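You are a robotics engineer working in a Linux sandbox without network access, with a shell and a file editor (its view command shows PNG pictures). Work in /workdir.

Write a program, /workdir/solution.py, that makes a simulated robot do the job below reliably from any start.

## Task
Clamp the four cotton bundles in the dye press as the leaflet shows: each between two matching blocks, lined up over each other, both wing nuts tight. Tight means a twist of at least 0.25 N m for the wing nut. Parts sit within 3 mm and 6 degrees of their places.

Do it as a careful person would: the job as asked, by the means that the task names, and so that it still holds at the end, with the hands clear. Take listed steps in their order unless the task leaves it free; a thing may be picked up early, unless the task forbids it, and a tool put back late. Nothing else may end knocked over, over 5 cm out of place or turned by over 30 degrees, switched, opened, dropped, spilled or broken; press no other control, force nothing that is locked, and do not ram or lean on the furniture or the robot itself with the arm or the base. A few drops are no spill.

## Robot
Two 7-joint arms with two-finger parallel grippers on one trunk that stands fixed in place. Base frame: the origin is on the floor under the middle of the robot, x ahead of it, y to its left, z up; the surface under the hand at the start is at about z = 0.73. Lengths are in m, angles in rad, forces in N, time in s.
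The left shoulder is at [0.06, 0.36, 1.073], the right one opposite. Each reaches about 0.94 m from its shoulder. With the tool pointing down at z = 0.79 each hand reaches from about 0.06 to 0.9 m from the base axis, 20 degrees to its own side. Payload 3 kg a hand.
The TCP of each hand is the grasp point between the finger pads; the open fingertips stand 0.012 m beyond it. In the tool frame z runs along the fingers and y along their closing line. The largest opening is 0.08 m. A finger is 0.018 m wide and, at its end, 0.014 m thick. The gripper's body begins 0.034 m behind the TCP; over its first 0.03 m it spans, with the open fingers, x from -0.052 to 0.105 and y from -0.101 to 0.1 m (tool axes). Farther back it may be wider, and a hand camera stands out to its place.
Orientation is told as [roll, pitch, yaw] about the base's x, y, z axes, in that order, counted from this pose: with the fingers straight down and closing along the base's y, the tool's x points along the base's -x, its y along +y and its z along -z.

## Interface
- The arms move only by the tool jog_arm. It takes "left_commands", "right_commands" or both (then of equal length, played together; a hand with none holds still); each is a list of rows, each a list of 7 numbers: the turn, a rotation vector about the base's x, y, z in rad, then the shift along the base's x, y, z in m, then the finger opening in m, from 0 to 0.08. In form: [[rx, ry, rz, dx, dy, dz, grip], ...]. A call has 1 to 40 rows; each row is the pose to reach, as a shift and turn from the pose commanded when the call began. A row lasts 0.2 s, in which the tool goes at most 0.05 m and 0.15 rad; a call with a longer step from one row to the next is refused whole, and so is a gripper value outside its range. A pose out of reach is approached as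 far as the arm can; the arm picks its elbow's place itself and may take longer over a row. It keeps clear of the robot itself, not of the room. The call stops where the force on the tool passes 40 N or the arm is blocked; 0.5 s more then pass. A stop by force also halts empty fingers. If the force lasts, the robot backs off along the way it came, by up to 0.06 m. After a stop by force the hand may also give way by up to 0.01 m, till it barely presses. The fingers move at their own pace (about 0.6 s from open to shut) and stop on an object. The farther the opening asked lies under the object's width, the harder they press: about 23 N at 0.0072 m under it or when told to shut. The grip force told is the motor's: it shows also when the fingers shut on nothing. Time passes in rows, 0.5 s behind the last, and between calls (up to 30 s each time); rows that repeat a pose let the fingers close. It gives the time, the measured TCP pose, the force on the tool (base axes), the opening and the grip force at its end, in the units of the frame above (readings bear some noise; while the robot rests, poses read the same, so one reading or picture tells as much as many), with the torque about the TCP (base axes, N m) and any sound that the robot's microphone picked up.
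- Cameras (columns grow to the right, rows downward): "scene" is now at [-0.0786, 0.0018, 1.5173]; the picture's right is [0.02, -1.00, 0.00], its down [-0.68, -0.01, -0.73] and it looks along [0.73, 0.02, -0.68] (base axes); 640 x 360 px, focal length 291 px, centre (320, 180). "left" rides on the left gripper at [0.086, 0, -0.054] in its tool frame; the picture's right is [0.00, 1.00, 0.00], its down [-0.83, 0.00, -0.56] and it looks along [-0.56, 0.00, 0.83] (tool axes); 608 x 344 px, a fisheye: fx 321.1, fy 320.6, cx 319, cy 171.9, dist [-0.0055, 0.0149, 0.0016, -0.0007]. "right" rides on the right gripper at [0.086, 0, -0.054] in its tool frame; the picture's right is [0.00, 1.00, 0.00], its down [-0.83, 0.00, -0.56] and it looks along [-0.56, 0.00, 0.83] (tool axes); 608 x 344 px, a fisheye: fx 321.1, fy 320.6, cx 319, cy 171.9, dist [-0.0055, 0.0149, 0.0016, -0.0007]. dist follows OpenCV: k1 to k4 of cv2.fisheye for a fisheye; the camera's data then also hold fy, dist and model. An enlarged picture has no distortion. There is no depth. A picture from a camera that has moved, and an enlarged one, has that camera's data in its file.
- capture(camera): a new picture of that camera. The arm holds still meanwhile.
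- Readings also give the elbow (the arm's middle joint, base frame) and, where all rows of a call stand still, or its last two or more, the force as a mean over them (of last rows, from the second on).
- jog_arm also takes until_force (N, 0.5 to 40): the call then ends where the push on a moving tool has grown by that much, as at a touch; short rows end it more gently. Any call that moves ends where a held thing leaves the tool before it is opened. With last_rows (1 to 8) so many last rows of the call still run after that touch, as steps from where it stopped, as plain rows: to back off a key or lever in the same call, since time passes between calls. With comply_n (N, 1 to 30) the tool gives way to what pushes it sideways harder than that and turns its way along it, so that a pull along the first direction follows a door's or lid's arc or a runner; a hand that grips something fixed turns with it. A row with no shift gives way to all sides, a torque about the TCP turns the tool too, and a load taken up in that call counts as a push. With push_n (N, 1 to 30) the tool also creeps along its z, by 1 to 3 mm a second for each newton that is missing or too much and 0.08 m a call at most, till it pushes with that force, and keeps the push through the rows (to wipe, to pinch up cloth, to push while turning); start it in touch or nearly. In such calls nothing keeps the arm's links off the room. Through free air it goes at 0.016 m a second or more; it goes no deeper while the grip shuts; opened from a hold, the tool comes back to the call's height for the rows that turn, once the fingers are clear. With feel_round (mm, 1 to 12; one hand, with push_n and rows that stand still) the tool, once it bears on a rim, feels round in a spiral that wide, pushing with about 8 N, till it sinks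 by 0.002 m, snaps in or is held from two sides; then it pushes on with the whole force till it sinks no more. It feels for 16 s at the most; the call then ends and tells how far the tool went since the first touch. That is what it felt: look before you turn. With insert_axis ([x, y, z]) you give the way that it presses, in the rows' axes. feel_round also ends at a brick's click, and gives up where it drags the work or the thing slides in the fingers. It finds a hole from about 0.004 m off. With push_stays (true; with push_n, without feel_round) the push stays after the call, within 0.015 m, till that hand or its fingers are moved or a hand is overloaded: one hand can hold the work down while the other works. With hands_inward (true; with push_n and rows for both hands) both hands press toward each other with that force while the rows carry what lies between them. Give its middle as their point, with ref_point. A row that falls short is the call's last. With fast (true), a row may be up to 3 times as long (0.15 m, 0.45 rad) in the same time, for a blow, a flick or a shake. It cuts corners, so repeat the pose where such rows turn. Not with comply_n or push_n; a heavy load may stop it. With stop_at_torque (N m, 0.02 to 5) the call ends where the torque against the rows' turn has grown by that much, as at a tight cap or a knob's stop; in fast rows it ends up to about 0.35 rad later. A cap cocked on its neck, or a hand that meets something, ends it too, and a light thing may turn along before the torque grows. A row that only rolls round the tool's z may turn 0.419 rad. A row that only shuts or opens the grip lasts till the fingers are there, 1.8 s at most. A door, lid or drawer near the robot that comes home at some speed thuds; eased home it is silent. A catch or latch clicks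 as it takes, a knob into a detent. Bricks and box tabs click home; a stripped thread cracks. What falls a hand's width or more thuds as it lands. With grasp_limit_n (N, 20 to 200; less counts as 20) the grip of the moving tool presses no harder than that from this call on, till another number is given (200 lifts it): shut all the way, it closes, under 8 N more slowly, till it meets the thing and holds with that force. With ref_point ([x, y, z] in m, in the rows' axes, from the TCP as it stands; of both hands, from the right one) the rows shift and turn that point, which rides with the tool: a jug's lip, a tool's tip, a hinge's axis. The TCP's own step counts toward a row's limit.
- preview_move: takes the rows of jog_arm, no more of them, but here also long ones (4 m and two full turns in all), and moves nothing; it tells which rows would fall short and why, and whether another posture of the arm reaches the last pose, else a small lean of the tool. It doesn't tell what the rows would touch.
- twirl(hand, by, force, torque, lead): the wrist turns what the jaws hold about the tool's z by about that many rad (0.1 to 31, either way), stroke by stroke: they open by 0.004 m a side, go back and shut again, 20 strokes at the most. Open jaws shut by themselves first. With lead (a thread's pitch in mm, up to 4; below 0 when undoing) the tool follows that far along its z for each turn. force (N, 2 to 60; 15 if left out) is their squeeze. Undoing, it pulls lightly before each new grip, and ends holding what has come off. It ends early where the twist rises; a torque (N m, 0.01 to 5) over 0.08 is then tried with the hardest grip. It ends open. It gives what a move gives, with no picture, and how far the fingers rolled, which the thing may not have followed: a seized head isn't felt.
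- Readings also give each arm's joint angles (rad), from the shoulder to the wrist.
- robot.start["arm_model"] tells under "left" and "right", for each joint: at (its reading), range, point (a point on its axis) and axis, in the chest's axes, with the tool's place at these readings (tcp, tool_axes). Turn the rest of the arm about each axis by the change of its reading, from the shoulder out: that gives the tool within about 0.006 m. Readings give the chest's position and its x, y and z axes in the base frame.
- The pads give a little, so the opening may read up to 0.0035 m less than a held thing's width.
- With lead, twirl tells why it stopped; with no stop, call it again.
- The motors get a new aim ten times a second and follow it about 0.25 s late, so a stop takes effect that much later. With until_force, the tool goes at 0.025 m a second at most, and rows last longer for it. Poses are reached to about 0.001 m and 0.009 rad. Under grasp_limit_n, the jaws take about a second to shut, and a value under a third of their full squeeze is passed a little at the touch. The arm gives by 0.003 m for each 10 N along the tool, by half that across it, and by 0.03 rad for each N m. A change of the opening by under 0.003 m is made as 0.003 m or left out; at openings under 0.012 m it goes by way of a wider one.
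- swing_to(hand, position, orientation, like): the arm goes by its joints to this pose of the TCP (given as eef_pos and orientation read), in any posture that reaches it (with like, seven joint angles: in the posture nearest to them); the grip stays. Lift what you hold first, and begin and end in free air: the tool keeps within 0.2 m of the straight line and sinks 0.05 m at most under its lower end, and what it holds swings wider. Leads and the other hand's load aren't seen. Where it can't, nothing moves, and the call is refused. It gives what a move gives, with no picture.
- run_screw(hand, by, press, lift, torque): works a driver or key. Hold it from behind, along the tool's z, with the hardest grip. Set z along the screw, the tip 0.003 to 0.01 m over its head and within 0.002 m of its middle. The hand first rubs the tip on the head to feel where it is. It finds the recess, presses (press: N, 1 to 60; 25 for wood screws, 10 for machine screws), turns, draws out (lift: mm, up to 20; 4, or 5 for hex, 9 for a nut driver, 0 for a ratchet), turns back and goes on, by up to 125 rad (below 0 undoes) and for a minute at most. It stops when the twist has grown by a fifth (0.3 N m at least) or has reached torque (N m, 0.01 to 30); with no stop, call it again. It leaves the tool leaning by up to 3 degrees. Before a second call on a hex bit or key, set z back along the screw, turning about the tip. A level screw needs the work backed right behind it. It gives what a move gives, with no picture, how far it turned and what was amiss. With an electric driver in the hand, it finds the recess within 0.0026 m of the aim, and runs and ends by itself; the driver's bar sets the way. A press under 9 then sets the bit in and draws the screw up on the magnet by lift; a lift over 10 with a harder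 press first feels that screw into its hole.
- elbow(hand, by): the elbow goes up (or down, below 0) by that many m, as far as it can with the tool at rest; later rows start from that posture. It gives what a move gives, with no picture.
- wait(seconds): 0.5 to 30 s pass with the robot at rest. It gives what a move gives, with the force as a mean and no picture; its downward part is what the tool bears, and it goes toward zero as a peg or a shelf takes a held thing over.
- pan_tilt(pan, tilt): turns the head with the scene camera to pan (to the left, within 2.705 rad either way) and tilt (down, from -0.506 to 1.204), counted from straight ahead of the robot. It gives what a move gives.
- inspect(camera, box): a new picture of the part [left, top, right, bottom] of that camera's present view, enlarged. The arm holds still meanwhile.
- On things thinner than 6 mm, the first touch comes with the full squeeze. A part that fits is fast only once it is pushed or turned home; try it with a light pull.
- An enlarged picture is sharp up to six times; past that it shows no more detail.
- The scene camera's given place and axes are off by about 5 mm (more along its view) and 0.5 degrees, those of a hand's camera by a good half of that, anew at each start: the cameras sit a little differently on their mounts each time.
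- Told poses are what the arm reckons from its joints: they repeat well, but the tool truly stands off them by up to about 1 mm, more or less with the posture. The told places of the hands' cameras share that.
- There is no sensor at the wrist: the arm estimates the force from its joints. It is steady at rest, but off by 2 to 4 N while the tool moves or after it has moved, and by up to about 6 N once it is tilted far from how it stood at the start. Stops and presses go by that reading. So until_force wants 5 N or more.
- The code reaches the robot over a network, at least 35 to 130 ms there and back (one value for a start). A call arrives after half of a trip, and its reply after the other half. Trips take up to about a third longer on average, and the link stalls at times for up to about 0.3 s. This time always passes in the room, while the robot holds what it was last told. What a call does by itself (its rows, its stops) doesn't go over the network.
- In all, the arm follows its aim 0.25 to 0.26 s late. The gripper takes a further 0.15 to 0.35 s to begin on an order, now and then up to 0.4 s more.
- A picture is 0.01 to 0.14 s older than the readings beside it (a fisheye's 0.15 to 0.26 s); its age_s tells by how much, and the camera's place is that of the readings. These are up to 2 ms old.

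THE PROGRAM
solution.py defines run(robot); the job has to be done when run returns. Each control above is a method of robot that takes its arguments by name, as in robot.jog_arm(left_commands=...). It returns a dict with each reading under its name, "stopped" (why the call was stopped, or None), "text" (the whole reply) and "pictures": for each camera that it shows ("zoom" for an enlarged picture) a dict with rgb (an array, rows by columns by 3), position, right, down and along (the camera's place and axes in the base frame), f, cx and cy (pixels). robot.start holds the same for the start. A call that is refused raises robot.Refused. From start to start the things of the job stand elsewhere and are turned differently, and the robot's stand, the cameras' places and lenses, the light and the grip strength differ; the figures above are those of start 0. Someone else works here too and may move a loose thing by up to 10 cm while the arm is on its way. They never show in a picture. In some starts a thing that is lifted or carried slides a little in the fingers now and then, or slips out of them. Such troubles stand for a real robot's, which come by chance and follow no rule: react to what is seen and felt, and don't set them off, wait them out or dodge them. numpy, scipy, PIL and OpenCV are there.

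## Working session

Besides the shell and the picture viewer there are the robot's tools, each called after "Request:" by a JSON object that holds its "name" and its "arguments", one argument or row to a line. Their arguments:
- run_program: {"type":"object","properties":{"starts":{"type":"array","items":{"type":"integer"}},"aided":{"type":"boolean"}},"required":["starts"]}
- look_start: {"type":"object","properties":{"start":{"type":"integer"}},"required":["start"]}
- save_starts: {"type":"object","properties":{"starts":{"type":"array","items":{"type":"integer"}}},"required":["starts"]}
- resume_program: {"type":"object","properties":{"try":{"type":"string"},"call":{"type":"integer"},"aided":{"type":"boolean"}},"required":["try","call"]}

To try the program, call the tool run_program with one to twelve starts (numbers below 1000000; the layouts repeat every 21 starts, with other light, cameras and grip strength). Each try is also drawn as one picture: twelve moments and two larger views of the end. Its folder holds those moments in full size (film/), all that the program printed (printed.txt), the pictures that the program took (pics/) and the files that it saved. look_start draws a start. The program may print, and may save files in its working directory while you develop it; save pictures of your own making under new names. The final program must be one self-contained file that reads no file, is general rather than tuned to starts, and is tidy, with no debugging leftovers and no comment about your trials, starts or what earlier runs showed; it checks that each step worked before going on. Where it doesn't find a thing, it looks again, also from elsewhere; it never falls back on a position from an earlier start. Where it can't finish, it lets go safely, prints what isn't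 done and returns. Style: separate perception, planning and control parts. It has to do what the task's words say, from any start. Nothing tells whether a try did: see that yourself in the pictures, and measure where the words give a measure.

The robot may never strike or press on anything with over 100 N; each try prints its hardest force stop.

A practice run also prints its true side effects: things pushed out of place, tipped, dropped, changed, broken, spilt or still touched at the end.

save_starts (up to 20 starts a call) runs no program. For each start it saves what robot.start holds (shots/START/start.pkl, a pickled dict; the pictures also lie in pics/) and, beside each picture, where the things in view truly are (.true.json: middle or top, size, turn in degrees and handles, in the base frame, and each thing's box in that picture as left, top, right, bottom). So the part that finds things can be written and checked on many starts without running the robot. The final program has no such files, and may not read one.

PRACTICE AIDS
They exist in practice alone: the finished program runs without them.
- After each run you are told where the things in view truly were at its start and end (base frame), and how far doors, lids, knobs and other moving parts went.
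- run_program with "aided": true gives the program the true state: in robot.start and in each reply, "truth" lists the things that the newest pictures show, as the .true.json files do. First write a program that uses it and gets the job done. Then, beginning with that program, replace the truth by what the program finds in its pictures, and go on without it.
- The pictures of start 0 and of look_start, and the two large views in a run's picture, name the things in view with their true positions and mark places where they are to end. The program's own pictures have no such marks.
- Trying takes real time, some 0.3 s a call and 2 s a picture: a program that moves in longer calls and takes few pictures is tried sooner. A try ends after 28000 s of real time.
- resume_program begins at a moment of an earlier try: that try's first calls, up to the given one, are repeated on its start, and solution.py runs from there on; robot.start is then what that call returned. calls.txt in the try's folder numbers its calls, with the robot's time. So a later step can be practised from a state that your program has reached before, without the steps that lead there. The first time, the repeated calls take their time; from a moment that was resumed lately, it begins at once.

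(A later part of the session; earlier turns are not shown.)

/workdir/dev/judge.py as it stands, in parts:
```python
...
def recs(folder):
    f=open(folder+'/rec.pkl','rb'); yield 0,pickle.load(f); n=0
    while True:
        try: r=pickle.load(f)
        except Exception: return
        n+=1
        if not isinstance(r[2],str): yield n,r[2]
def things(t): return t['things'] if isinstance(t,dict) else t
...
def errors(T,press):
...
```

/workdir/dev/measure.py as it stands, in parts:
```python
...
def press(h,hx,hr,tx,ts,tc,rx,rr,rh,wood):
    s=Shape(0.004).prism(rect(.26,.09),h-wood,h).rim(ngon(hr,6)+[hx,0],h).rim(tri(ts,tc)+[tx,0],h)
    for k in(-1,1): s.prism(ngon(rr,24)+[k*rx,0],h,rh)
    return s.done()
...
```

```bash
cd /workdir && cat > dev/errstat.py <<'EOF'
import sys,glob,numpy as np
sys.argv,args=sys.argv[:1],sys.argv[1:]
exec(open('dev/judge.py').read())
from collections import defaultdict
first=defaultdict(list); final=defaultdict(list)
for folder in sorted(sum((glob.glob(a) for a in args),[])):
    hist=defaultdict(list)
    for n,r in recs(folder):
        if not r.get('truth'): continue
        T=things(r['truth']); press=next((t for t in T if t['name']=='press base'),None)
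        if not press: continue
        sgn=1 if press['yaw']<0 else -1
        for k,(e,d) in errors(T,press).items():
            if np.linalg.norm(e)<6: hist[k].append((n,e,d))
    for k,h in hist.items():
        first[k].append(h[min(2,len(h)-1)][1]); final[k].append(h[-1][1])
for k in sorted(final,key=lambda k:(k[1][1],k[1][0])):
    a,b=np.array(first[k]),np.array(final[k])
    print('%-15s %-16s n=%d first mean %s sd %s | final mean %s sd %s max %.1f'%(k[0],k[1],len(b),np.round(a.mean(0),1),np.round(a.std(0),1),np.round(b.mean(0),1),np.round(b.std(0),1),np.linalg.norm(b,axis=1).max()))
EOF
python3 dev/errstat.py 'runs/073*' 'runs/075*'; df -h /workdir | tail -1
```

```text
triangle block  (-0.042, 0.767)  n=19 first mean [0.3 0.3 0. ] sd [0.6 0.5 0. ] | final mean [0.5 0.2 0. ] sd [0.5 0.7 0. ] max 1.6
hexagon block   (0.042, 0.767)   n=19 first mean [-0.3  0.2  0.3] sd [0.7 0.5 0.9] | final mean [-0.2  0.2  0. ] sd [0.5 0.8 0. ] max 1.8
cotton bundle   (-0.042, 0.784)  n=19 first mean [-0.   0.1  0. ] sd [0.6 0.6 0. ] | final mean [0.2 0.2 0. ] sd [0.4 0.8 0. ] max 2.0
cotton bundle   (0.042, 0.784)   n=19 first mean [-0.3  0.3  0. ] sd [0.7 0.7 0. ] | final mean [-0.   0.4  0. ] sd [0.7 0.7 0. ] max 2.4
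triangle block  (-0.042, 0.8)    n=19 first mean [-0.   0.1  0. ] sd [0.7 0.6 0. ] | final mean [0.1 0.4 0. ] sd [0.6 0.8 0. ] max 1.7
hexagon block   (0.042, 0.8)     n=19 first mean [-0.6  0.2  0.2] sd [0.7 0.6 0.7] | final mean [-0.4  0.6  0. ] sd [0.7 1.  0. ] max 2.2
middle board    (0, 0.813)       n=19 first mean [-0.3  0.1  0. ] sd [0.6 0.7 0. ] | final mean [-0.3  0.4  0. ] sd [0.6 0.7 0. ] max 1.4
round block     (-0.042, 0.8215) n=19 first mean [-0.5  0.2  0.5] sd [0.7 0.9 0. ] | final mean [-0.2  0.6  0.5] sd [0.8 1.  0. ] max 2.7
square block    (0.042, 0.8215)  n=19 first mean [-0.5  0.6  0.5] sd [0.5 0.9 0. ] | final mean [-0.5  1.   0.1] sd [0.7 0.8 0.5] max 2.5
cotton bundle   (-0.042, 0.838)  n=19 first mean [-0.3 -0.   0. ] sd [0.5 0.6 0. ] | final mean [-0.2  0.4  0. ] sd [0.5 0.7 0. ] max 1.8
cotton bundle   (0.042, 0.838)   n=19 first mean [0.3 0.3 0. ] sd [0.7 0.8 0. ] | final mean [0.6 0.6 0. ] sd [0.7 0.8 0. ] max 2.8
round block     (-0.042, 0.8545) n=19 first mean [-0.2  0.3  0.7] sd [0.5 0.7 0.9] | final mean [0.2 0.3 0.4] sd [0.7 0.8 0.3] max 2.1
square block    (0.042, 0.8545)  n=19 first mean [-0.4  0.1  0.5] sd [0.7 0.6 0. ] | final mean [-0.1  0.4 -0.3] sd [0.7 0.7 0.4] max 1.6
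clamp bar       (0, 0.868)       n=18 first mean [-0.3  0.3  0. ] sd [0.5 0.6 0. ] | final mean [-0.1  0.6  0. ] sd [0.8 0.6 0. ] max 1.4
thick washer    (-0.108, 0.879)  n=12 first mean [ 0.2 -0.2  0. ] sd [0.7 0.5 0. ] | final mean [0.2 0.4 0.8] sd [0.4 0.6 0.4] max 1.7
thick washer    (0.108, 0.879)   n=6 first mean [-0.8  0.3  0. ] sd [0.4 0.5 0. ] | final mean [-0.3  0.8  0. ] sd [0.7 0.7 0. ] max 2.0
/dev/vda        252G   12G   70G  14% /
```

View /workdir/runs/075_start147/film.png

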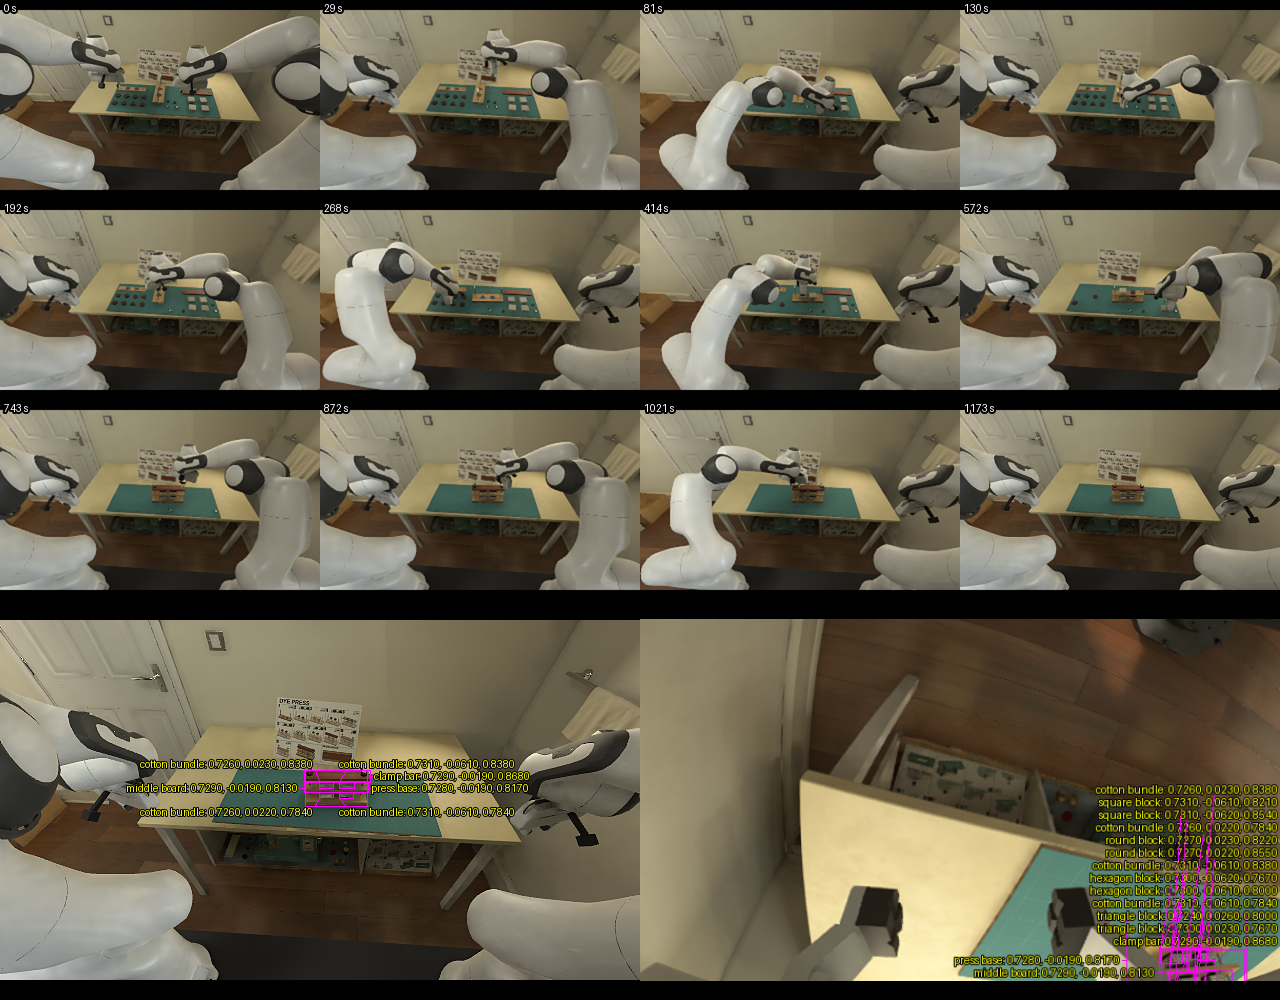

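```bash
cd /workdir && grep -h withstood runs/075*/log.txt | awk '{print $3}' | sort -n | tr '\n' ' '; echo; grep -E "ACTION|TROUBLE" runs/075_start153/log.txt | cut -c1-170
```

```text
0.34 0.34 0.35 0.39 0.42 0.42 0.45 0.47 0.47 0.53 0.53 0.55 0.55 0.56 0.57 0.58 0.59 0.60 0.61 0.61 0.66 0.67 0.68 0.69 0.74 0.76 0.80 0.82 0.97 0.97 
34 ACTION MOVE washer right g0 (0.781 -0.061 0.739 y0 t0)->(0.744 -0.420 0.739 y0 t0)
44 TROUBLE stopped in row 5 (right hand): the held thing left the tool; the commanded pose is now the measured one 
55 ACTION MOVE round block left g0 (0.743 0.167 0.739 y59 t0)->(0.742 0.484 0.730 y59 t0)
73 ACTION MOVE washer right g3 (0.788 0.092 0.739 y-150 t0)->(0.721 -0.267 0.739 y-150 t0)
94 ACTION MOVE wing nut right g1 (0.731 -0.120 0.739 y90 t0)->(0.730 -0.427 0.739 y90 t0)
112 ACTION MOVE wing nut left g12 (0.707 -0.004 0.747 y19 t90)->(0.704 0.159 0.747 y149 t90)
132 ACTION MOVE cotton bundle right g0 (0.692 -0.194 0.739 y84 t0)->(0.713 -0.523 0.730 y90 t0)
152 ACTION MOVE washer left g3 (0.772 -0.135 0.739 y150 t0)->(0.773 0.185 0.739 y-120 t0)
173 ACTION MOVE wing nut left g11 (0.704 0.160 0.747 y148 t89)->(0.684 0.190 0.747 y180 t90)
191 ACTION MOVE washer left g0 (0.773 0.186 0.739 y-120 t0)->(0.734 0.549 0.730 y-120 t0)
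209 ACTION WALK (0.720 0.015 0.739 y-90 t0) 1:0.029,-2.20,0.000 -1:0.000,-1.57,0.000
242 ACTION MOUNT 0 triangle block left g3 (0.743 0.245 0.739 y-90 t0)->(0.725 0.057 0.760 y-87 t0)
263 ACTION MOVE triangle block left g7 (0.833 0.166 0.739 y119 t0)->(0.752 0.238 0.739 y149 t0)
281 ACTION MOUNT 1 hexagon block left g1 (0.744 0.323 0.739 y-94 t0)->(0.729 -0.027 0.760 y-87 t0)
302 ACTION MOUNT 2 cotton bundle right g0 (0.734 -0.344 0.739 y87 t0)->(0.725 0.056 0.774 y92 t0)
322 ACTION MOUNT 3 cotton bundle right g0 (0.830 -0.345 0.739 y-84 t0)->(0.729 -0.028 0.774 y-87 t0)
341 ACTION MOUNT 4 triangle block left g1 (0.753 0.238 0.739 y-89 t0)->(0.725 0.057 0.793 y-87 t0)
361 ACTION MOUNT 5 hexagon block left g0 (0.835 0.401 0.739 y-65 t0)->(0.729 -0.027 0.793 y-87 t0)
379 ACTION MOVE square block left g0 (0.744 0.401 0.739 y74 t0)->(0.706 0.269 0.739 y59 t0)
397 ACTION MOVE square block left g0 (0.834 0.323 0.739 y44 t0)->(0.807 0.534 0.730 y29 t0)
415 ACTION MOVE round block left g0 (0.834 0.244 0.739 y-105 t0)->(0.740 0.218 0.739 y-105 t0)
433 ACTION DRAG middle board left (0.936 0.394 0.765 y-156 t44)->(0.779 0.355 0.764 y-144 t25)
445 ACTION DRAG middle board left (0.905 0.176 0.765 y-168 t39)->(0.882 0.171 0.764 y-156 t25)
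458 ACTION MOUNT 6 middle board left g0 (0.821 0.266 0.739 y-57 t0)->(0.727 0.015 0.807 y-87 t0)
461 TROUBLE the press isn't where it was 
470 ACTION MOVE hexagon block right g0 (0.738 -0.028 0.793 y-92 t0)->(0.741 -0.177 0.739 y-29 t0)
488 ACTION MOUNT 4 triangle block left g1 (0.741 0.054 0.793 y-91 t0)->(0.738 0.056 0.793 y-91 t0)
508 ACTION MOUNT 5 hexagon block right g0 (0.741 -0.177 0.739 y-29 t0)->(0.735 -0.028 0.793 y-91 t0)
528 ACTION MOUNT 6 middle board left g0 (0.821 0.266 0.739 y-57 t0)->(0.737 0.014 0.807 y-91 t0)
555 ACTION MOUNT 7 round block left g1 (0.740 0.217 0.739 y-59 t0)->(0.738 0.056 0.814 y-61 t0)
576 ACTION MOUNT 8 square block left g1 (0.706 0.270 0.739 y-119 t0)->(0.735 -0.028 0.815 y-91 t0)
597 ACTION MOUNT 9 cotton bundle right g0 (0.830 -0.245 0.739 y91 t0)->(0.738 0.056 0.829 y88 t0)
617 ACTION MOUNT 10 cotton bundle right g0 (0.713 -0.510 0.730 y-89 t0)->(0.735 -0.028 0.828 y-92 t0)
630 TROUBLE what the cotton bundle is to lie on has been moved 
641 ACTION MOUNT 8 square block left g1 (0.736 -0.024 0.814 y-91 t0)->(0.735 -0.028 0.814 y-91 t0)
662 ACTION MOUNT 10 cotton bundle right g0 (0.732 -0.385 0.739 y-72 t0)->(0.736 -0.028 0.828 y-91 t0)
669 TROUBLE the fingers met something beside the cotton bundle 
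680 ACTION MOUNT 10 cotton bundle right g0 (0.722 -0.371 0.739 y-83 t0)->(0.735 -0.028 0.828 y-91 t0)
698 ACTION MOUNT 11 round block left g0 (0.742 0.485 0.730 y-120 t0)->(0.738 0.056 0.847 y-121 t0)
718 ACTION MOUNT 12 square block left g0 (0.807 0.535 0.730 y-60 t0)->(0.735 -0.028 0.848 y-91 t0)
736 ACTION MOVE wing nut right g0 (0.730 -0.427 0.739 y89 t0)->(0.714 -0.338 0.739 y90 t0)
756 ACTION DRAG clamp bar right (0.930 -0.406 0.767 y155 t44)->(0.788 -0.409 0.766 y140 t25)
768 ACTION MOUNT 13 clamp bar right g1 (0.836 -0.318 0.739 y-118 t0)->(0.737 0.014 0.861 y-91 t0)
793 ACTION MOUNT 14 washer left g0 (0.735 0.548 0.730 y44 t0)->(0.741 0.121 0.875 y43 t0)
816 ACTION MOUNT 15 washer right g0 (0.721 -0.267 0.739 y-75 t0)->(0.732 -0.094 0.875 y-76 t0)
839 ACTION MOVE wing nut left g9 (0.684 0.190 0.747 y-178 t89)->(0.727 0.224 0.752 y59 t32)
859 ACTION MOUNT 16 wing nut left g0 (0.724 0.226 0.739 y-100 t0)->(0.740 0.123 0.883 y-91 t0)
889 ACTION MOUNT 17 wing nut right g0 (0.714 -0.339 0.739 y90 t0)->(0.733 -0.094 0.884 y88 t0)
```

```bash
cd /workdir && cat src/00_head.py src/10_parts.py
```

```text
"""Clamp four cotton bundles in the dye press, in the order of its leaflet.

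The file has five parts: geometry and the models of the parts, perception (pictures to poses),
planning (poses to grips, paths and places), control (arm moves) and the job that joins them.
Poses are 4 x 4 matrices in the robot's base frame; a part's origin is the middle of its underside.
"""
from collections import Counter
from contextlib import suppress
from dataclasses import dataclass, field, replace
from functools import cache
from itertools import product
from typing import NamedTuple

import cv2
import numpy as np
from numpy.linalg import inv, norm
from scipy.optimize import least_squares
from scipy.spatial.transform import Rotation


class Trouble(Exception):
    """A step didn't go as planned; after a new look it can be tried again."""


# ======================================================================================
# Geometry
# ======================================================================================

EYE = np.eye(4)
UP = np.array([0.0, 0.0, 1.0])
DOWN = np.diag([-1.0, 1.0, -1.0, 1.0])  # the tool's axes with its fingers down, at yaw 0


def pose(position=(0, 0, 0), yaw=0.0, turn=None):
    """A pose from a position and either a yaw or a rotation vector."""
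    result = np.eye(4)
    result[:3, :3] = cv2.Rodrigues(np.array([0, 0, yaw] if turn is None else turn, float))[0]
    result[:3, 3] = position
    return result


def apply(frame, points):
    return np.asarray(points) @ frame[:3, :3].T + frame[:3, 3]


def moved(frame, change):
    """The pose after a shift and a turn about its own origin, both in the outer axes."""
    result = pose(turn=change[3:6]) @ frame
    result[:3, 3] = frame[:3, 3] + change[:3]
    return result


def swivelled(frame, angles):
    return [moved(frame, (0, 0, 0, 0, 0, angle)) for angle in angles]


def swung(frame, centre, angle):
    """The pose after a turn about the upright line through the centre."""
    return pose(centre, angle) @ pose(-centre) @ frame


def raised(frame, height):
    return pose(UP * height) @ frame


def at_height(frame, z):
    return raised(frame, z - frame[2, 3])


def turn_of(frame):
    return Rotation.from_matrix(frame[:3, :3]).as_rotvec()


def yaw_of(frame):
    return np.arctan2(frame[1, 0] - frame[0, 1], frame[0, 0] + frame[1, 1])


def tilt_of(frame):
    return np.arccos(np.clip(frame[2, 2], -1, 1))


def levelled(frame):
    return pose(frame[:3, 3], yaw_of(frame))


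def wrap(angle, period=2 * np.pi):
    return (angle + period / 2) % period - period / 2


def unit(vectors):
    return vectors / np.maximum(norm(vectors, axis=-1, keepdims=True), 1e-12)


def heading(angle):
    return np.stack([np.cos(angle), np.sin(angle)], -1)


def rectangle(length, width):
    return np.array([[1, -1], [1, 1], [-1, 1], [-1, -1]]) * [length / 2, width / 2]


def polygon(radius, corners):
    return radius * heading(np.arange(corners) * 2 * np.pi / corners)


def cut_triangle(to_side, to_corner):
    """A triangle with its corners cut off; one cut corner points along y."""
    normals = heading(np.radians(-90 + 60 * np.arange(7)))
    offsets = np.array([to_side, to_corner] * 4)
    return np.array([np.linalg.solve(normals[i:i + 2], offsets[i:i + 2]) for i in range(6)])


def outward(outline):
    """The outer normals of an outline that runs counterclockwise."""
    return unit(np.roll(outline, -1, 0) - outline)[:, ::-1] * [1, -1]


def grown(outline, margin):
    after, before = outward(outline), np.roll(outward(outline), 1, 0)
    return outline + margin * (after + before) / (1 + (after * before).sum(1, keepdims=True))


def with_z(points, z):
    points = np.asarray(points, float)
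    return np.concatenate([points, np.full(points.shape[:-1] + (1,), z)], -1)


def grid(*axes):
    return np.stack(np.meshgrid(*axes, indexing="ij"), -1).reshape(-1, len(axes))


def box_gap(points, half_sizes):
    """Distance of points from a box about the origin; below 0 inside it."""
    over = np.abs(points) - half_sizes
    return norm(np.maximum(over, 0), axis=-1) + np.minimum(over.max(-1), 0)


def hull(points):
    return cv2.convexHull(np.array(points, np.float32)[:, :2].copy())[:, 0].astype(float)


def outline_gaps(points, outline):
    """How far each point is from a convex outline, seen from above; 0 inside it."""
    sides, ways = np.roll(outline, -1, 0) - outline, points[:, None, :2] - outline
    along = np.clip((ways * sides).sum(2) / (sides ** 2).sum(1), 0, 1)
    return norm(ways - along[..., None] * sides, axis=2).min(1) * ((ways * outward(outline)).sum(2) > 0).any(1)


class Shape:
    """A body made of convex prisms, with sample points along the edges that a camera can see."""

    def __init__(self, step, fuzz=0.0002, is_round=False):
        self.step, self.fuzz = step, fuzz  # between samples; how far real edges stray from them
        self.is_round = is_round
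        self.solids, self.corners = [], []
        self.points, self.tangents = np.zeros((0, 3)), np.zeros((0, 3))
        self.faces, self.sharp = np.zeros((0, 2, 3)), np.zeros(0, bool)

    def edge(self, start, end, faces, sharp=True, frame=EYE):
        count = max(1, round(norm(end - start) / self.step))
        along = (np.arange(count)[:, None] + 0.5) / count
        turn = frame[:3, :3].T
        self.points = np.r_[self.points, apply(frame, start + along * (end - start))]
        self.tangents = np.r_[self.tangents, [unit(end - start) @ turn] * count]
        self.faces = np.r_[self.faces, [np.array(faces) @ turn] * count]
        self.sharp = np.r_[self.sharp, [sharp] * count]
        return self

    def prism(self, outline, low, high, frame=EYE, edges=True, ends=True, rounding=0.0, taper=0.0):
        """Rounded edges show only against the background, and that much farther in; a taper draws in the foot."""
        outline, low, high = grown(outline, -rounding), low + rounding, high - rounding
        under, over = with_z(grown(outline, -taper), low), with_z(outline, high)
        sides = with_z(outward(outline), -taper / (high - low))
        for i in range(len(outline) if edges else 0):
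            j = (i + 1) % len(outline)
            if ends:
                self.edge(under[i], under[j], (sides[i], -UP), not rounding, frame)
                self.edge(over[i], over[j], (sides[i], UP), not rounding, frame)
            self.edge(under[j], over[j], (sides[i], sides[j]), not rounding and sides[i] @ sides[j] < 0.85, frame)
        planes = np.r_[np.c_[sides, -(sides * under).sum(1)], [[0, 0, 1, -high], [0, 0, -1, low]]]
        self.solids.append(planes @ inv(frame))
        self.corners.append(apply(frame, np.r_[under, over]))
        return self

    def box(self, x, y, z):
        """A plain box between the given limits; it only hides and blocks things."""
        outline = rectangle(abs(x[1] - x[0]), abs(y[1] - y[0])) + [np.mean(x), np.mean(y)]
        return self.prism(outline, *z, edges=False)

    def rim(self, outline, z, face=UP):
        corners = with_z(outline, z)
        for start, end in zip(corners, np.roll(corners, -1, 0)):
            self.edge(start, end, (face, face))
        return self

    def join(self, other, frame):
        turn = frame[:3, :3].T
        self.solids += [planes @ inv(frame) for planes in other.solids]
        self.corners += [apply(frame, corners) for corners in other.corners]
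        self.points = np.r_[self.points, apply(frame, other.points)]
        self.tangents = np.r_[self.tangents, other.tangents @ turn]
        self.faces, self.sharp = np.r_[self.faces, other.faces @ turn], np.r_[self.sharp, other.sharp]
        return self

    def gap(self, points):
        """A lower bound on how far the nearest of the points is from the body."""
        planes = np.concatenate(self.solids)
        firsts = np.cumsum([0] + [len(solid) for solid in self.solids[:-1]])
        return np.maximum.reduceat(planes[:, :3] @ points.T + planes[:, 3:], firsts).min()

    def hides(self, points, eye, margin):
        """Which points lie behind the body, grown by that much, as seen from the eye."""
        hidden = np.zeros(len(points), bool)
        for planes in self.solids:
            start = points @ planes[:, :3].T + planes[:, 3] - margin
            end = planes[:, :3] @ eye + planes[:, 3] - margin
            cross = start / np.where(start == end, 1e-12, start - end)
            enter = np.where(start > 0, np.where(end > 0, 2, cross), 0).max(1)
            leave = np.where((start <= 0) & (end > 0), cross, 1).min(1)
            hidden |= enter < leave
        return hidden

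    def visible(self, eye):
        """Indices of the edge samples that show from the eye."""
        facing = (self.faces @ (eye - self.points)[:, :, None])[:, :, 0] > 0
        shown = np.flatnonzero(np.where(self.sharp, facing.any(1), facing[:, 0] != facing[:, 1]))
        return shown[~self.hides(self.points[shown], eye, -0.0002)]


def joined(bodies):
    whole = Shape(0)
    for shape, frame in bodies:
        whole.join(shape, frame)
    return whole


# ======================================================================================
# Models of the parts and of the hand
# ======================================================================================

TABLE_Z = 0.73
MAT_THICKNESS = 0.009
MAT_Z = TABLE_Z + MAT_THICKNESS
MAT_SIZE = np.array([0.36, 0.90])
WORK_SIZE = MAT_SIZE + [0, 0.24]  # the mat and a strip of the table on either side

BASE_SIZE = np.array([0.26, 0.09])
BASE_TOP = 0.026
ROD_X, ROD_TOP, ROD_RADIUS = 0.108, 0.157, 0.004
POCKET_X, POCKET_DEPTH, POCKET_PLAY = 0.042, 0.005, 0.0008
THREAD_PITCH = 0.00125
HUB_HEIGHT, HUB_RADIUS = 0.011, 0.0085
HUB_FLAT = np.pi / 8  # the fingers settle on a nut's hub at this angle off square to its wings
WING = np.array([[0.007, 0.0019], [0.0158, 0.0051], [0.0208, 0.019], [0.015, 0.0218], [0.0075, 0.0109]])
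WING_TIP = WING[2]
ON_SIDE = pose(turn=(np.pi / 2, 0, 0))
NUT_ROLLS = (0, -0.29, 0.29)  # a nut on its side may roll till a wing touches down
ON_WINGS = pose((0, 0.009, 0.013), turn=(2.12, 0, 0))  # a nut may also rest on both wing tips and its hub's rim

HANDS = ("left", "right")
SIDE = {"left": 1, "right": -1}
FINGER_TIP, FINGER_WIDTH = 0.012, 0.018
MAX_OPENING = 0.08
CAMERA_AT = np.array([0.086, 0.0, -0.054])


@dataclass(eq=False)
class Grip:
    tool: np.ndarray  # the tool's pose in the part's frame
    width: float
    is_firm: bool = True  # good enough to fit the part into the press, not just to move it


@dataclass(eq=False)
class Kind:
    name: str
    shape: Shape
    outline: np.ndarray
    height: float
    folds: int  # in how many turns about its axis it looks the same
    grips: list
    lying: np.ndarray = None  # its pose when it lies on its side
    tipping: np.ndarray = None  # a pose from which it tips upright when it is let go

    @property
    def radius(self):
        return norm(self.outline, axis=1).max()

    def turns(self):
        return [pose(yaw=2 * np.pi * k / self.folds) for k in range(self.folds)]


def top_grips(width, tips_at, yaws=(0,), aside=0.0, back=0.0):
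    """Grips from above, at yaw 0 across the part's y, the fingertips that far over its underside."""
    return [Grip(pose((0, aside, tips_at + FINGER_TIP), yaw) @ DOWN @ pose((-back, 0, 0)), width) for yaw in yaws]


def leaning(grips):
    """The same grips leant about their closing line, to reach farther or past an obstacle."""
    def leant(tool, lean):
        height = 0.0007 + FINGER_TIP * np.cos(lean) + FINGER_WIDTH / 2 * np.sin(abs(lean))
        return at_height(tool @ pose(turn=(0, lean, 0)) @ pose((0, 0, -0.007)), height)

    return [Grip(leant(grip.tool, lean), grip.width, False) for grip in grips for lean in (-0.38, 0.38, 0.58)]


def side_grips(width, spot, axis_height, yaws=(np.pi / 2, -np.pi / 2)):
    """Grips on a part that lies on its side, at that spot of its axis; at yaw 0 they close along it."""
    return [Grip(pose(UP * spot) @ inv(ON_SIDE) @ grip.tool, width, False)
            for grip in top_grips(width, 0.0003 - axis_height, yaws)]


def on_edge(foot, lean, height):
    """The pose of a part that leans over the edge of its foot."""
    return pose((0, -foot, height), turn=(lean, 0, 0)) @ pose((0, foot, 0))


def is_on_side(frame):
    return abs(tilt_of(frame) - np.pi / 2) < 0.35


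def is_on_wings(part):
    return part.kind is NUT and tilt_of(part.pose) > np.pi / 2 and not is_on_side(part.pose)


def unrolled(frame):
    """A part that lies on its side, turned till its x is level, and its axis too unless that dips much."""
    if not is_on_side(frame):
        return frame
    frame = frame @ pose(yaw=wrap(-np.arctan2(frame[2, 0], frame[2, 1]), np.pi))
    return frame @ pose(turn=(np.clip(frame[2, 2] / frame[2, 1], -0.1, 0.1), 0, 0))


def block_kind(name, outline, folds):
    low, high = outline[:, 1].min(), outline[:, 1].max()
    deep, shallow = (top_grips(high - low, tips_at, (0, np.pi)[:1 + folds % 2], aside=(high + low) / 2)
                     for tips_at in (0.002, POCKET_DEPTH + 0.0008))
    shape = Shape(0.002, fuzz=0.00025, is_round=folds > 6).prism(outline, 0, 0.014, rounding=0.0002)
    return Kind(name, shape, outline, 0.014, folds, deep + shallow + leaning(deep))


def board_kind(name, height, pockets):
    outline = rectangle(0.26, 0.056)
    shape = Shape(0.003).prism(outline, 0, height)
    for rim in pockets + [polygon(0.0047, 12) + [x, 0] for x in (-ROD_X, ROD_X)]:
        shape.rim(rim, height)
    return Kind(name, shape, outline, height, 1 if pockets else 2, top_grips(0.056, 0.002, (0, np.pi), back=0.010))


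def rod_shape(low, step, corners):
    """A rod from that height up to its chamfered tip."""
    shape = Shape(step, is_round=True).prism(polygon(ROD_RADIUS, corners), low, ROD_TOP - 0.0015, ends=False)
    return shape.rim(polygon(0.003, corners), ROD_TOP)


def base_kind():
    outline = rectangle(*BASE_SIZE)
    shape = Shape(0.003).prism(outline, 0.008, BASE_TOP - 0.0002).prism(outline, 0, 0.008, edges=False)
    shape.rim(polygon(0.024 + POCKET_PLAY / np.cos(np.pi / 6), 6) + [POCKET_X, 0], BASE_TOP)
    shape.rim(cut_triangle(0.0162 + POCKET_PLAY, 0.024 + POCKET_PLAY) - [POCKET_X, 0], BASE_TOP)
    for x in (-ROD_X, ROD_X):
        shape.join(rod_shape(BASE_TOP, 0.006, 12), pose((x, 0, 0)))
    return Kind("press base", shape, outline, BASE_TOP, 1, [])


def washer_kind():
    outline = polygon(0.013, 40)
    shape = Shape(0.0015, is_round=True).prism(outline, 0, 0.008).rim(polygon(0.0045, 20), 0.008)
    grips = top_grips(0.026, 0.0006)
    grips += leaning(grips) + side_grips(0.026, 0.004, 0.01)
    lying = pose((0, 0.004, 0.013)) @ ON_SIDE
    return Kind("washer", shape, outline, 0.008, 24, grips, lying, on_edge(0.013, 0.9, 0.002))


def nut_kind():
    bore = polygon(0.0044, 12)
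    shape = Shape(0.0015).prism(polygon(HUB_RADIUS, 28), 0, HUB_HEIGHT)
    shape.rim(bore, HUB_HEIGHT).rim(bore, 0, -UP)
    for yaw in (0, np.pi):
        shape.prism(WING, -0.0017, 0.0017, pose(yaw=yaw) @ ON_SIDE)
    outline = rectangle(2 * WING_TIP[0], 2 * HUB_RADIUS)
    grips = top_grips(2 * HUB_RADIUS, 0.001, (-HUB_FLAT, HUB_FLAT))
    grips += [replace(grip, is_firm=False) for grip in top_grips(2 * WING_TIP[0], 0.009, (np.pi / 2,))]
    grips += leaning(grips[:2]) + side_grips(2 * WING_TIP[0], WING_TIP[1] + 0.001, 0.0078)
    grips += side_grips(0.0145, 0.0075, 0.0078, (0, np.pi))
    lying = pose((0, HUB_HEIGHT, 0.0078)) @ ON_SIDE
    return Kind("wing nut", shape, outline, WING[:, 1].max(), 2, grips, lying, on_edge(HUB_RADIUS, 0.57, 0.008))


def bundle_kind():
    outline = rectangle(0.056, 0.056)
    shape = Shape(0.002, fuzz=0.0005).prism(outline, 0, 0.019, rounding=0.0003, taper=0.0011)
    grips = top_grips(0.056, 0.004)
    return Kind("cotton bundle", shape, outline, 0.019, 4, grips + leaning(grips))


TRIANGLE = block_kind("triangle block", cut_triangle(0.0162, 0.024), 3)
HEXAGON = block_kind("hexagon block", polygon(0.024, 6), 6)
SQUARE = block_kind("square block", rectangle(0.038, 0.038), 4)
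ROUND = block_kind("round block", polygon(0.021, 48), 24)
BLOCKS = (TRIANGLE, HEXAGON, SQUARE, ROUND)
BOARD = board_kind("middle board", 0.012, [rectangle(*[0.038 + 2 * POCKET_PLAY] * 2) + [POCKET_X, 0],
                                           polygon(0.021 + POCKET_PLAY, 40) - [POCKET_X, 0]])
BAR = board_kind("clamp bar", 0.014, [])
BASE, BUNDLE, WASHER, NUT = base_kind(), bundle_kind(), washer_kind(), nut_kind()
MAT = Shape(0.01).prism(rectangle(*MAT_SIZE), -MAT_THICKNESS, 0, edges=False).rim(rectangle(*MAT_SIZE), 0)
ROD_TIP = rod_shape(ROD_TOP - 0.011, 0.0007, 28)
TABLE = Shape(0).box((-1, 1), (-1, 1), (-0.1, -MAT_THICKNESS))
BACKDROP = joined([(Shape(0).box((0, 1), (-1, 1), (0, 1)), pose((0.2, 0, 0), turn=(0, 0.35, 0)))])  # the leaflet's room
PLANKS = (BOARD, BAR)
ON_RODS = (BOARD, BAR, WASHER, NUT)


@dataclass(eq=False)
class Part:
    kind: Kind
    pose: np.ndarray

    @property
    def body(self):
        return self.kind.shape, self.pose

    @property
    def middle(self):
        return apply(self.pose, UP * self.kind.height / 2)

    @property
    def bottom(self):
        return apply(self.pose, self.kind.shape.points)[:, 2].min()

    @property
    def top(self):
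        return apply(self.pose, self.kind.shape.points)[:, 2].max()

    @property
    def footprint(self):
        return hull(apply(self.pose, np.concatenate(self.kind.shape.corners)))

    def gap(self, outline):
        return outline_gaps(apply(self.pose, self.kind.shape.points[::3]), outline).min()


@dataclass(eq=False)
class Load(Part):
    """A part in the fingers. Its pose, and the pose that the camera made of it, are in the tool's frame."""
    seeming: np.ndarray = None
    taken_at: np.ndarray = None  # the tool's pose when it gripped the part

    def tool_for(self, goal, height):
        """The tool pose that brings the part that high over the goal."""
        return raised(goal @ inv(self.pose), height)


def leaflet():
    """The parts in the leaflet's order, each with its place in the frame of the press base."""
    steps, z = [], BASE_TOP
    for blocks, cover in (((TRIANGLE, HEXAGON), BOARD), ((ROUND, SQUARE), BAR)):
        z -= POCKET_DEPTH
        for pair in (blocks, (BUNDLE, BUNDLE), blocks):
            steps += [Part(kind, pose((x, 0, z))) for kind, x in zip(pair, (-POCKET_X, POCKET_X))]
            z += pair[0].height
        steps.append(Part(cover, pose((0, 0, z))))
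        z += cover.height
    for kind in (WASHER, NUT):
        steps += [Part(kind, pose((x, 0, z))) for x in (-ROD_X, ROD_X)]
        z += kind.height
    return steps


STEPS = leaflet()


def past_mat(mat, points):
    """How far points lie beyond the edge of the mat; below 0 on it."""
    return box_gap(apply(inv(mat), points)[..., :2], MAT_SIZE / 2)


@cache
def press_shape(steps):
    return joined([(BASE.shape, EYE)] + [step.body for step in steps])


@dataclass
class Bench:
    """What is known of the things on the table."""
    mat: np.ndarray = None
    press: np.ndarray = None
    stack: list = field(default_factory=list)  # the steps that are done
    loose: list = field(default_factory=list)
    clamping: list = field(default_factory=list)  # the nuts that have been turned till they resisted
    snags: list = field(default_factory=list)  # tool poses that an arm failed to get to

    @property
    def to_do(self):
        return [step for step in STEPS if step not in self.stack]

    @property
    def missing(self):
        """How many parts of each kind are neither in the press nor known to lie about."""
        if self.press is None:
            return Counter([BASE])
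        return Counter(step.kind for step in self.to_do) - Counter(part.kind for part in self.loose)

    @property
    def tops(self):
        """The steps that are done and that no later one covers."""
        def covers(upper, lower):
            way = (upper.pose - lower.pose)[:3, 3]
            return way[2] > 0 and abs(way[0]) < max(upper.kind.radius, lower.kind.radius)

        return [step for step in self.stack if not any(covers(other, step) for other in self.stack)]

    @property
    def base(self):
        return Part(BASE, self.press)

    @property
    def press_body(self):
        return press_shape(tuple(self.stack)), self.press

    @property
    def stray_bodies(self):
        """The bodies of the loose parts that lie on the press."""
        return [part.body for part in self.loose if part.middle[2] > MAT_Z + BASE_TOP]

    def placed(self, step):
        return Part(step.kind, self.press @ step.pose)

    def add(self, part):
        if part.kind is BASE:
            self.press = part.pose
        elif all(norm(part.middle - other.middle) > 0.015 for other in self.loose + list(map(self.placed, self.stack))):
            self.loose.append(part)

    def shuns(self, tool):
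        """Whether an arm has failed more than once to get to that pose or over it."""
        return sum(norm(at_height(tool, 0) - at_height(snag, 0)) < 0.05 for snag in self.snags) > 1

    def without(self, *parts):
        return replace(self, loose=[part for part in self.loose if part not in parts],
                       stack=[step for step in self.stack if step not in parts])

    def bodies(self):
        return [self.press_body] + [part.body for part in self.loose] if self.press is not None else []

    def surroundings(self):
        return joined([(shape, self.mat) for shape in (TABLE, MAT, BACKDROP)] + self.bodies())


def finger_boxes(opening):
    """Limits along the tool's x, y and z of boxes that enclose the fingers."""
    sections = (((-0.009, 0.009), (0, 0.0148), (-0.006, FINGER_TIP)),
                ((-0.010, 0.010), (0.007, 0.021), (-0.016, -0.006)),
                ((-0.011, 0.011), (0.007, 0.027), (-0.036, -0.016)))
    return [(x, side * (opening / 2 + np.array(y)), z) for side in (-1, 1) for x, y, z in sections]


HAND_BOXES = (((-0.023, 0.023), (-0.102, 0.102), (-0.064, -0.034)),   # palm
              ((-0.033, 0.033), (-0.104, 0.104), (-0.105, -0.064)),   # gripper body
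              ((-0.054, -0.023), (-0.040, 0.040), (-0.105, -0.034)),  # bracket
              ((0.068, 0.105), (-0.020, 0.020), (-0.100, -0.034)),    # camera
              ((0.020, 0.080), (-0.012, 0.012), (-0.110, -0.062)),    # camera arm
              ((-0.048, 0.090), (-0.050, 0.050), (-0.165, -0.105)),   # flange
              ((-0.060, 0.130), (-0.130, 0.130), (-0.270, -0.165)))   # wrist
HAND_POINTS = np.concatenate([grid(*(np.linspace(*limits, 7) for limits in box))
                              for box in [*finger_boxes(0), *HAND_BOXES]])


def hand_shape(opening):
    """The parts of the hand that hide things from a camera."""
    shape = Shape(0.001)
    for limits in finger_boxes(opening) + list(HAND_BOXES[:3]):
        shape.box(*limits)
    return shape


def pad_shape(opening):
    """The edges of the finger pads that show in the hand's own camera."""
    shape = Shape(0.001)
    front = [[0.00875, 0.003, 0.0102], [0.00875, 0.0095, 0.0102], [0.00875, 0.0095, -0.00545],
             [0.00875, 0.003, -0.00545]]
    top = [[0.00875, 0.0081, -0.0058], [-0.0076, 0.0079, -0.006], [-0.0076, 0.003, -0.006]]
    for side in (-1, 1):
        for line in (front, top):
            corners = (np.array(line) + [0, opening / 2, 0]) * [1, side, 1]
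            for start, end in zip(corners, corners[1:]):
                shape.edge(start, end, [unit(CAMERA_AT)] * 2)
    return shape
```

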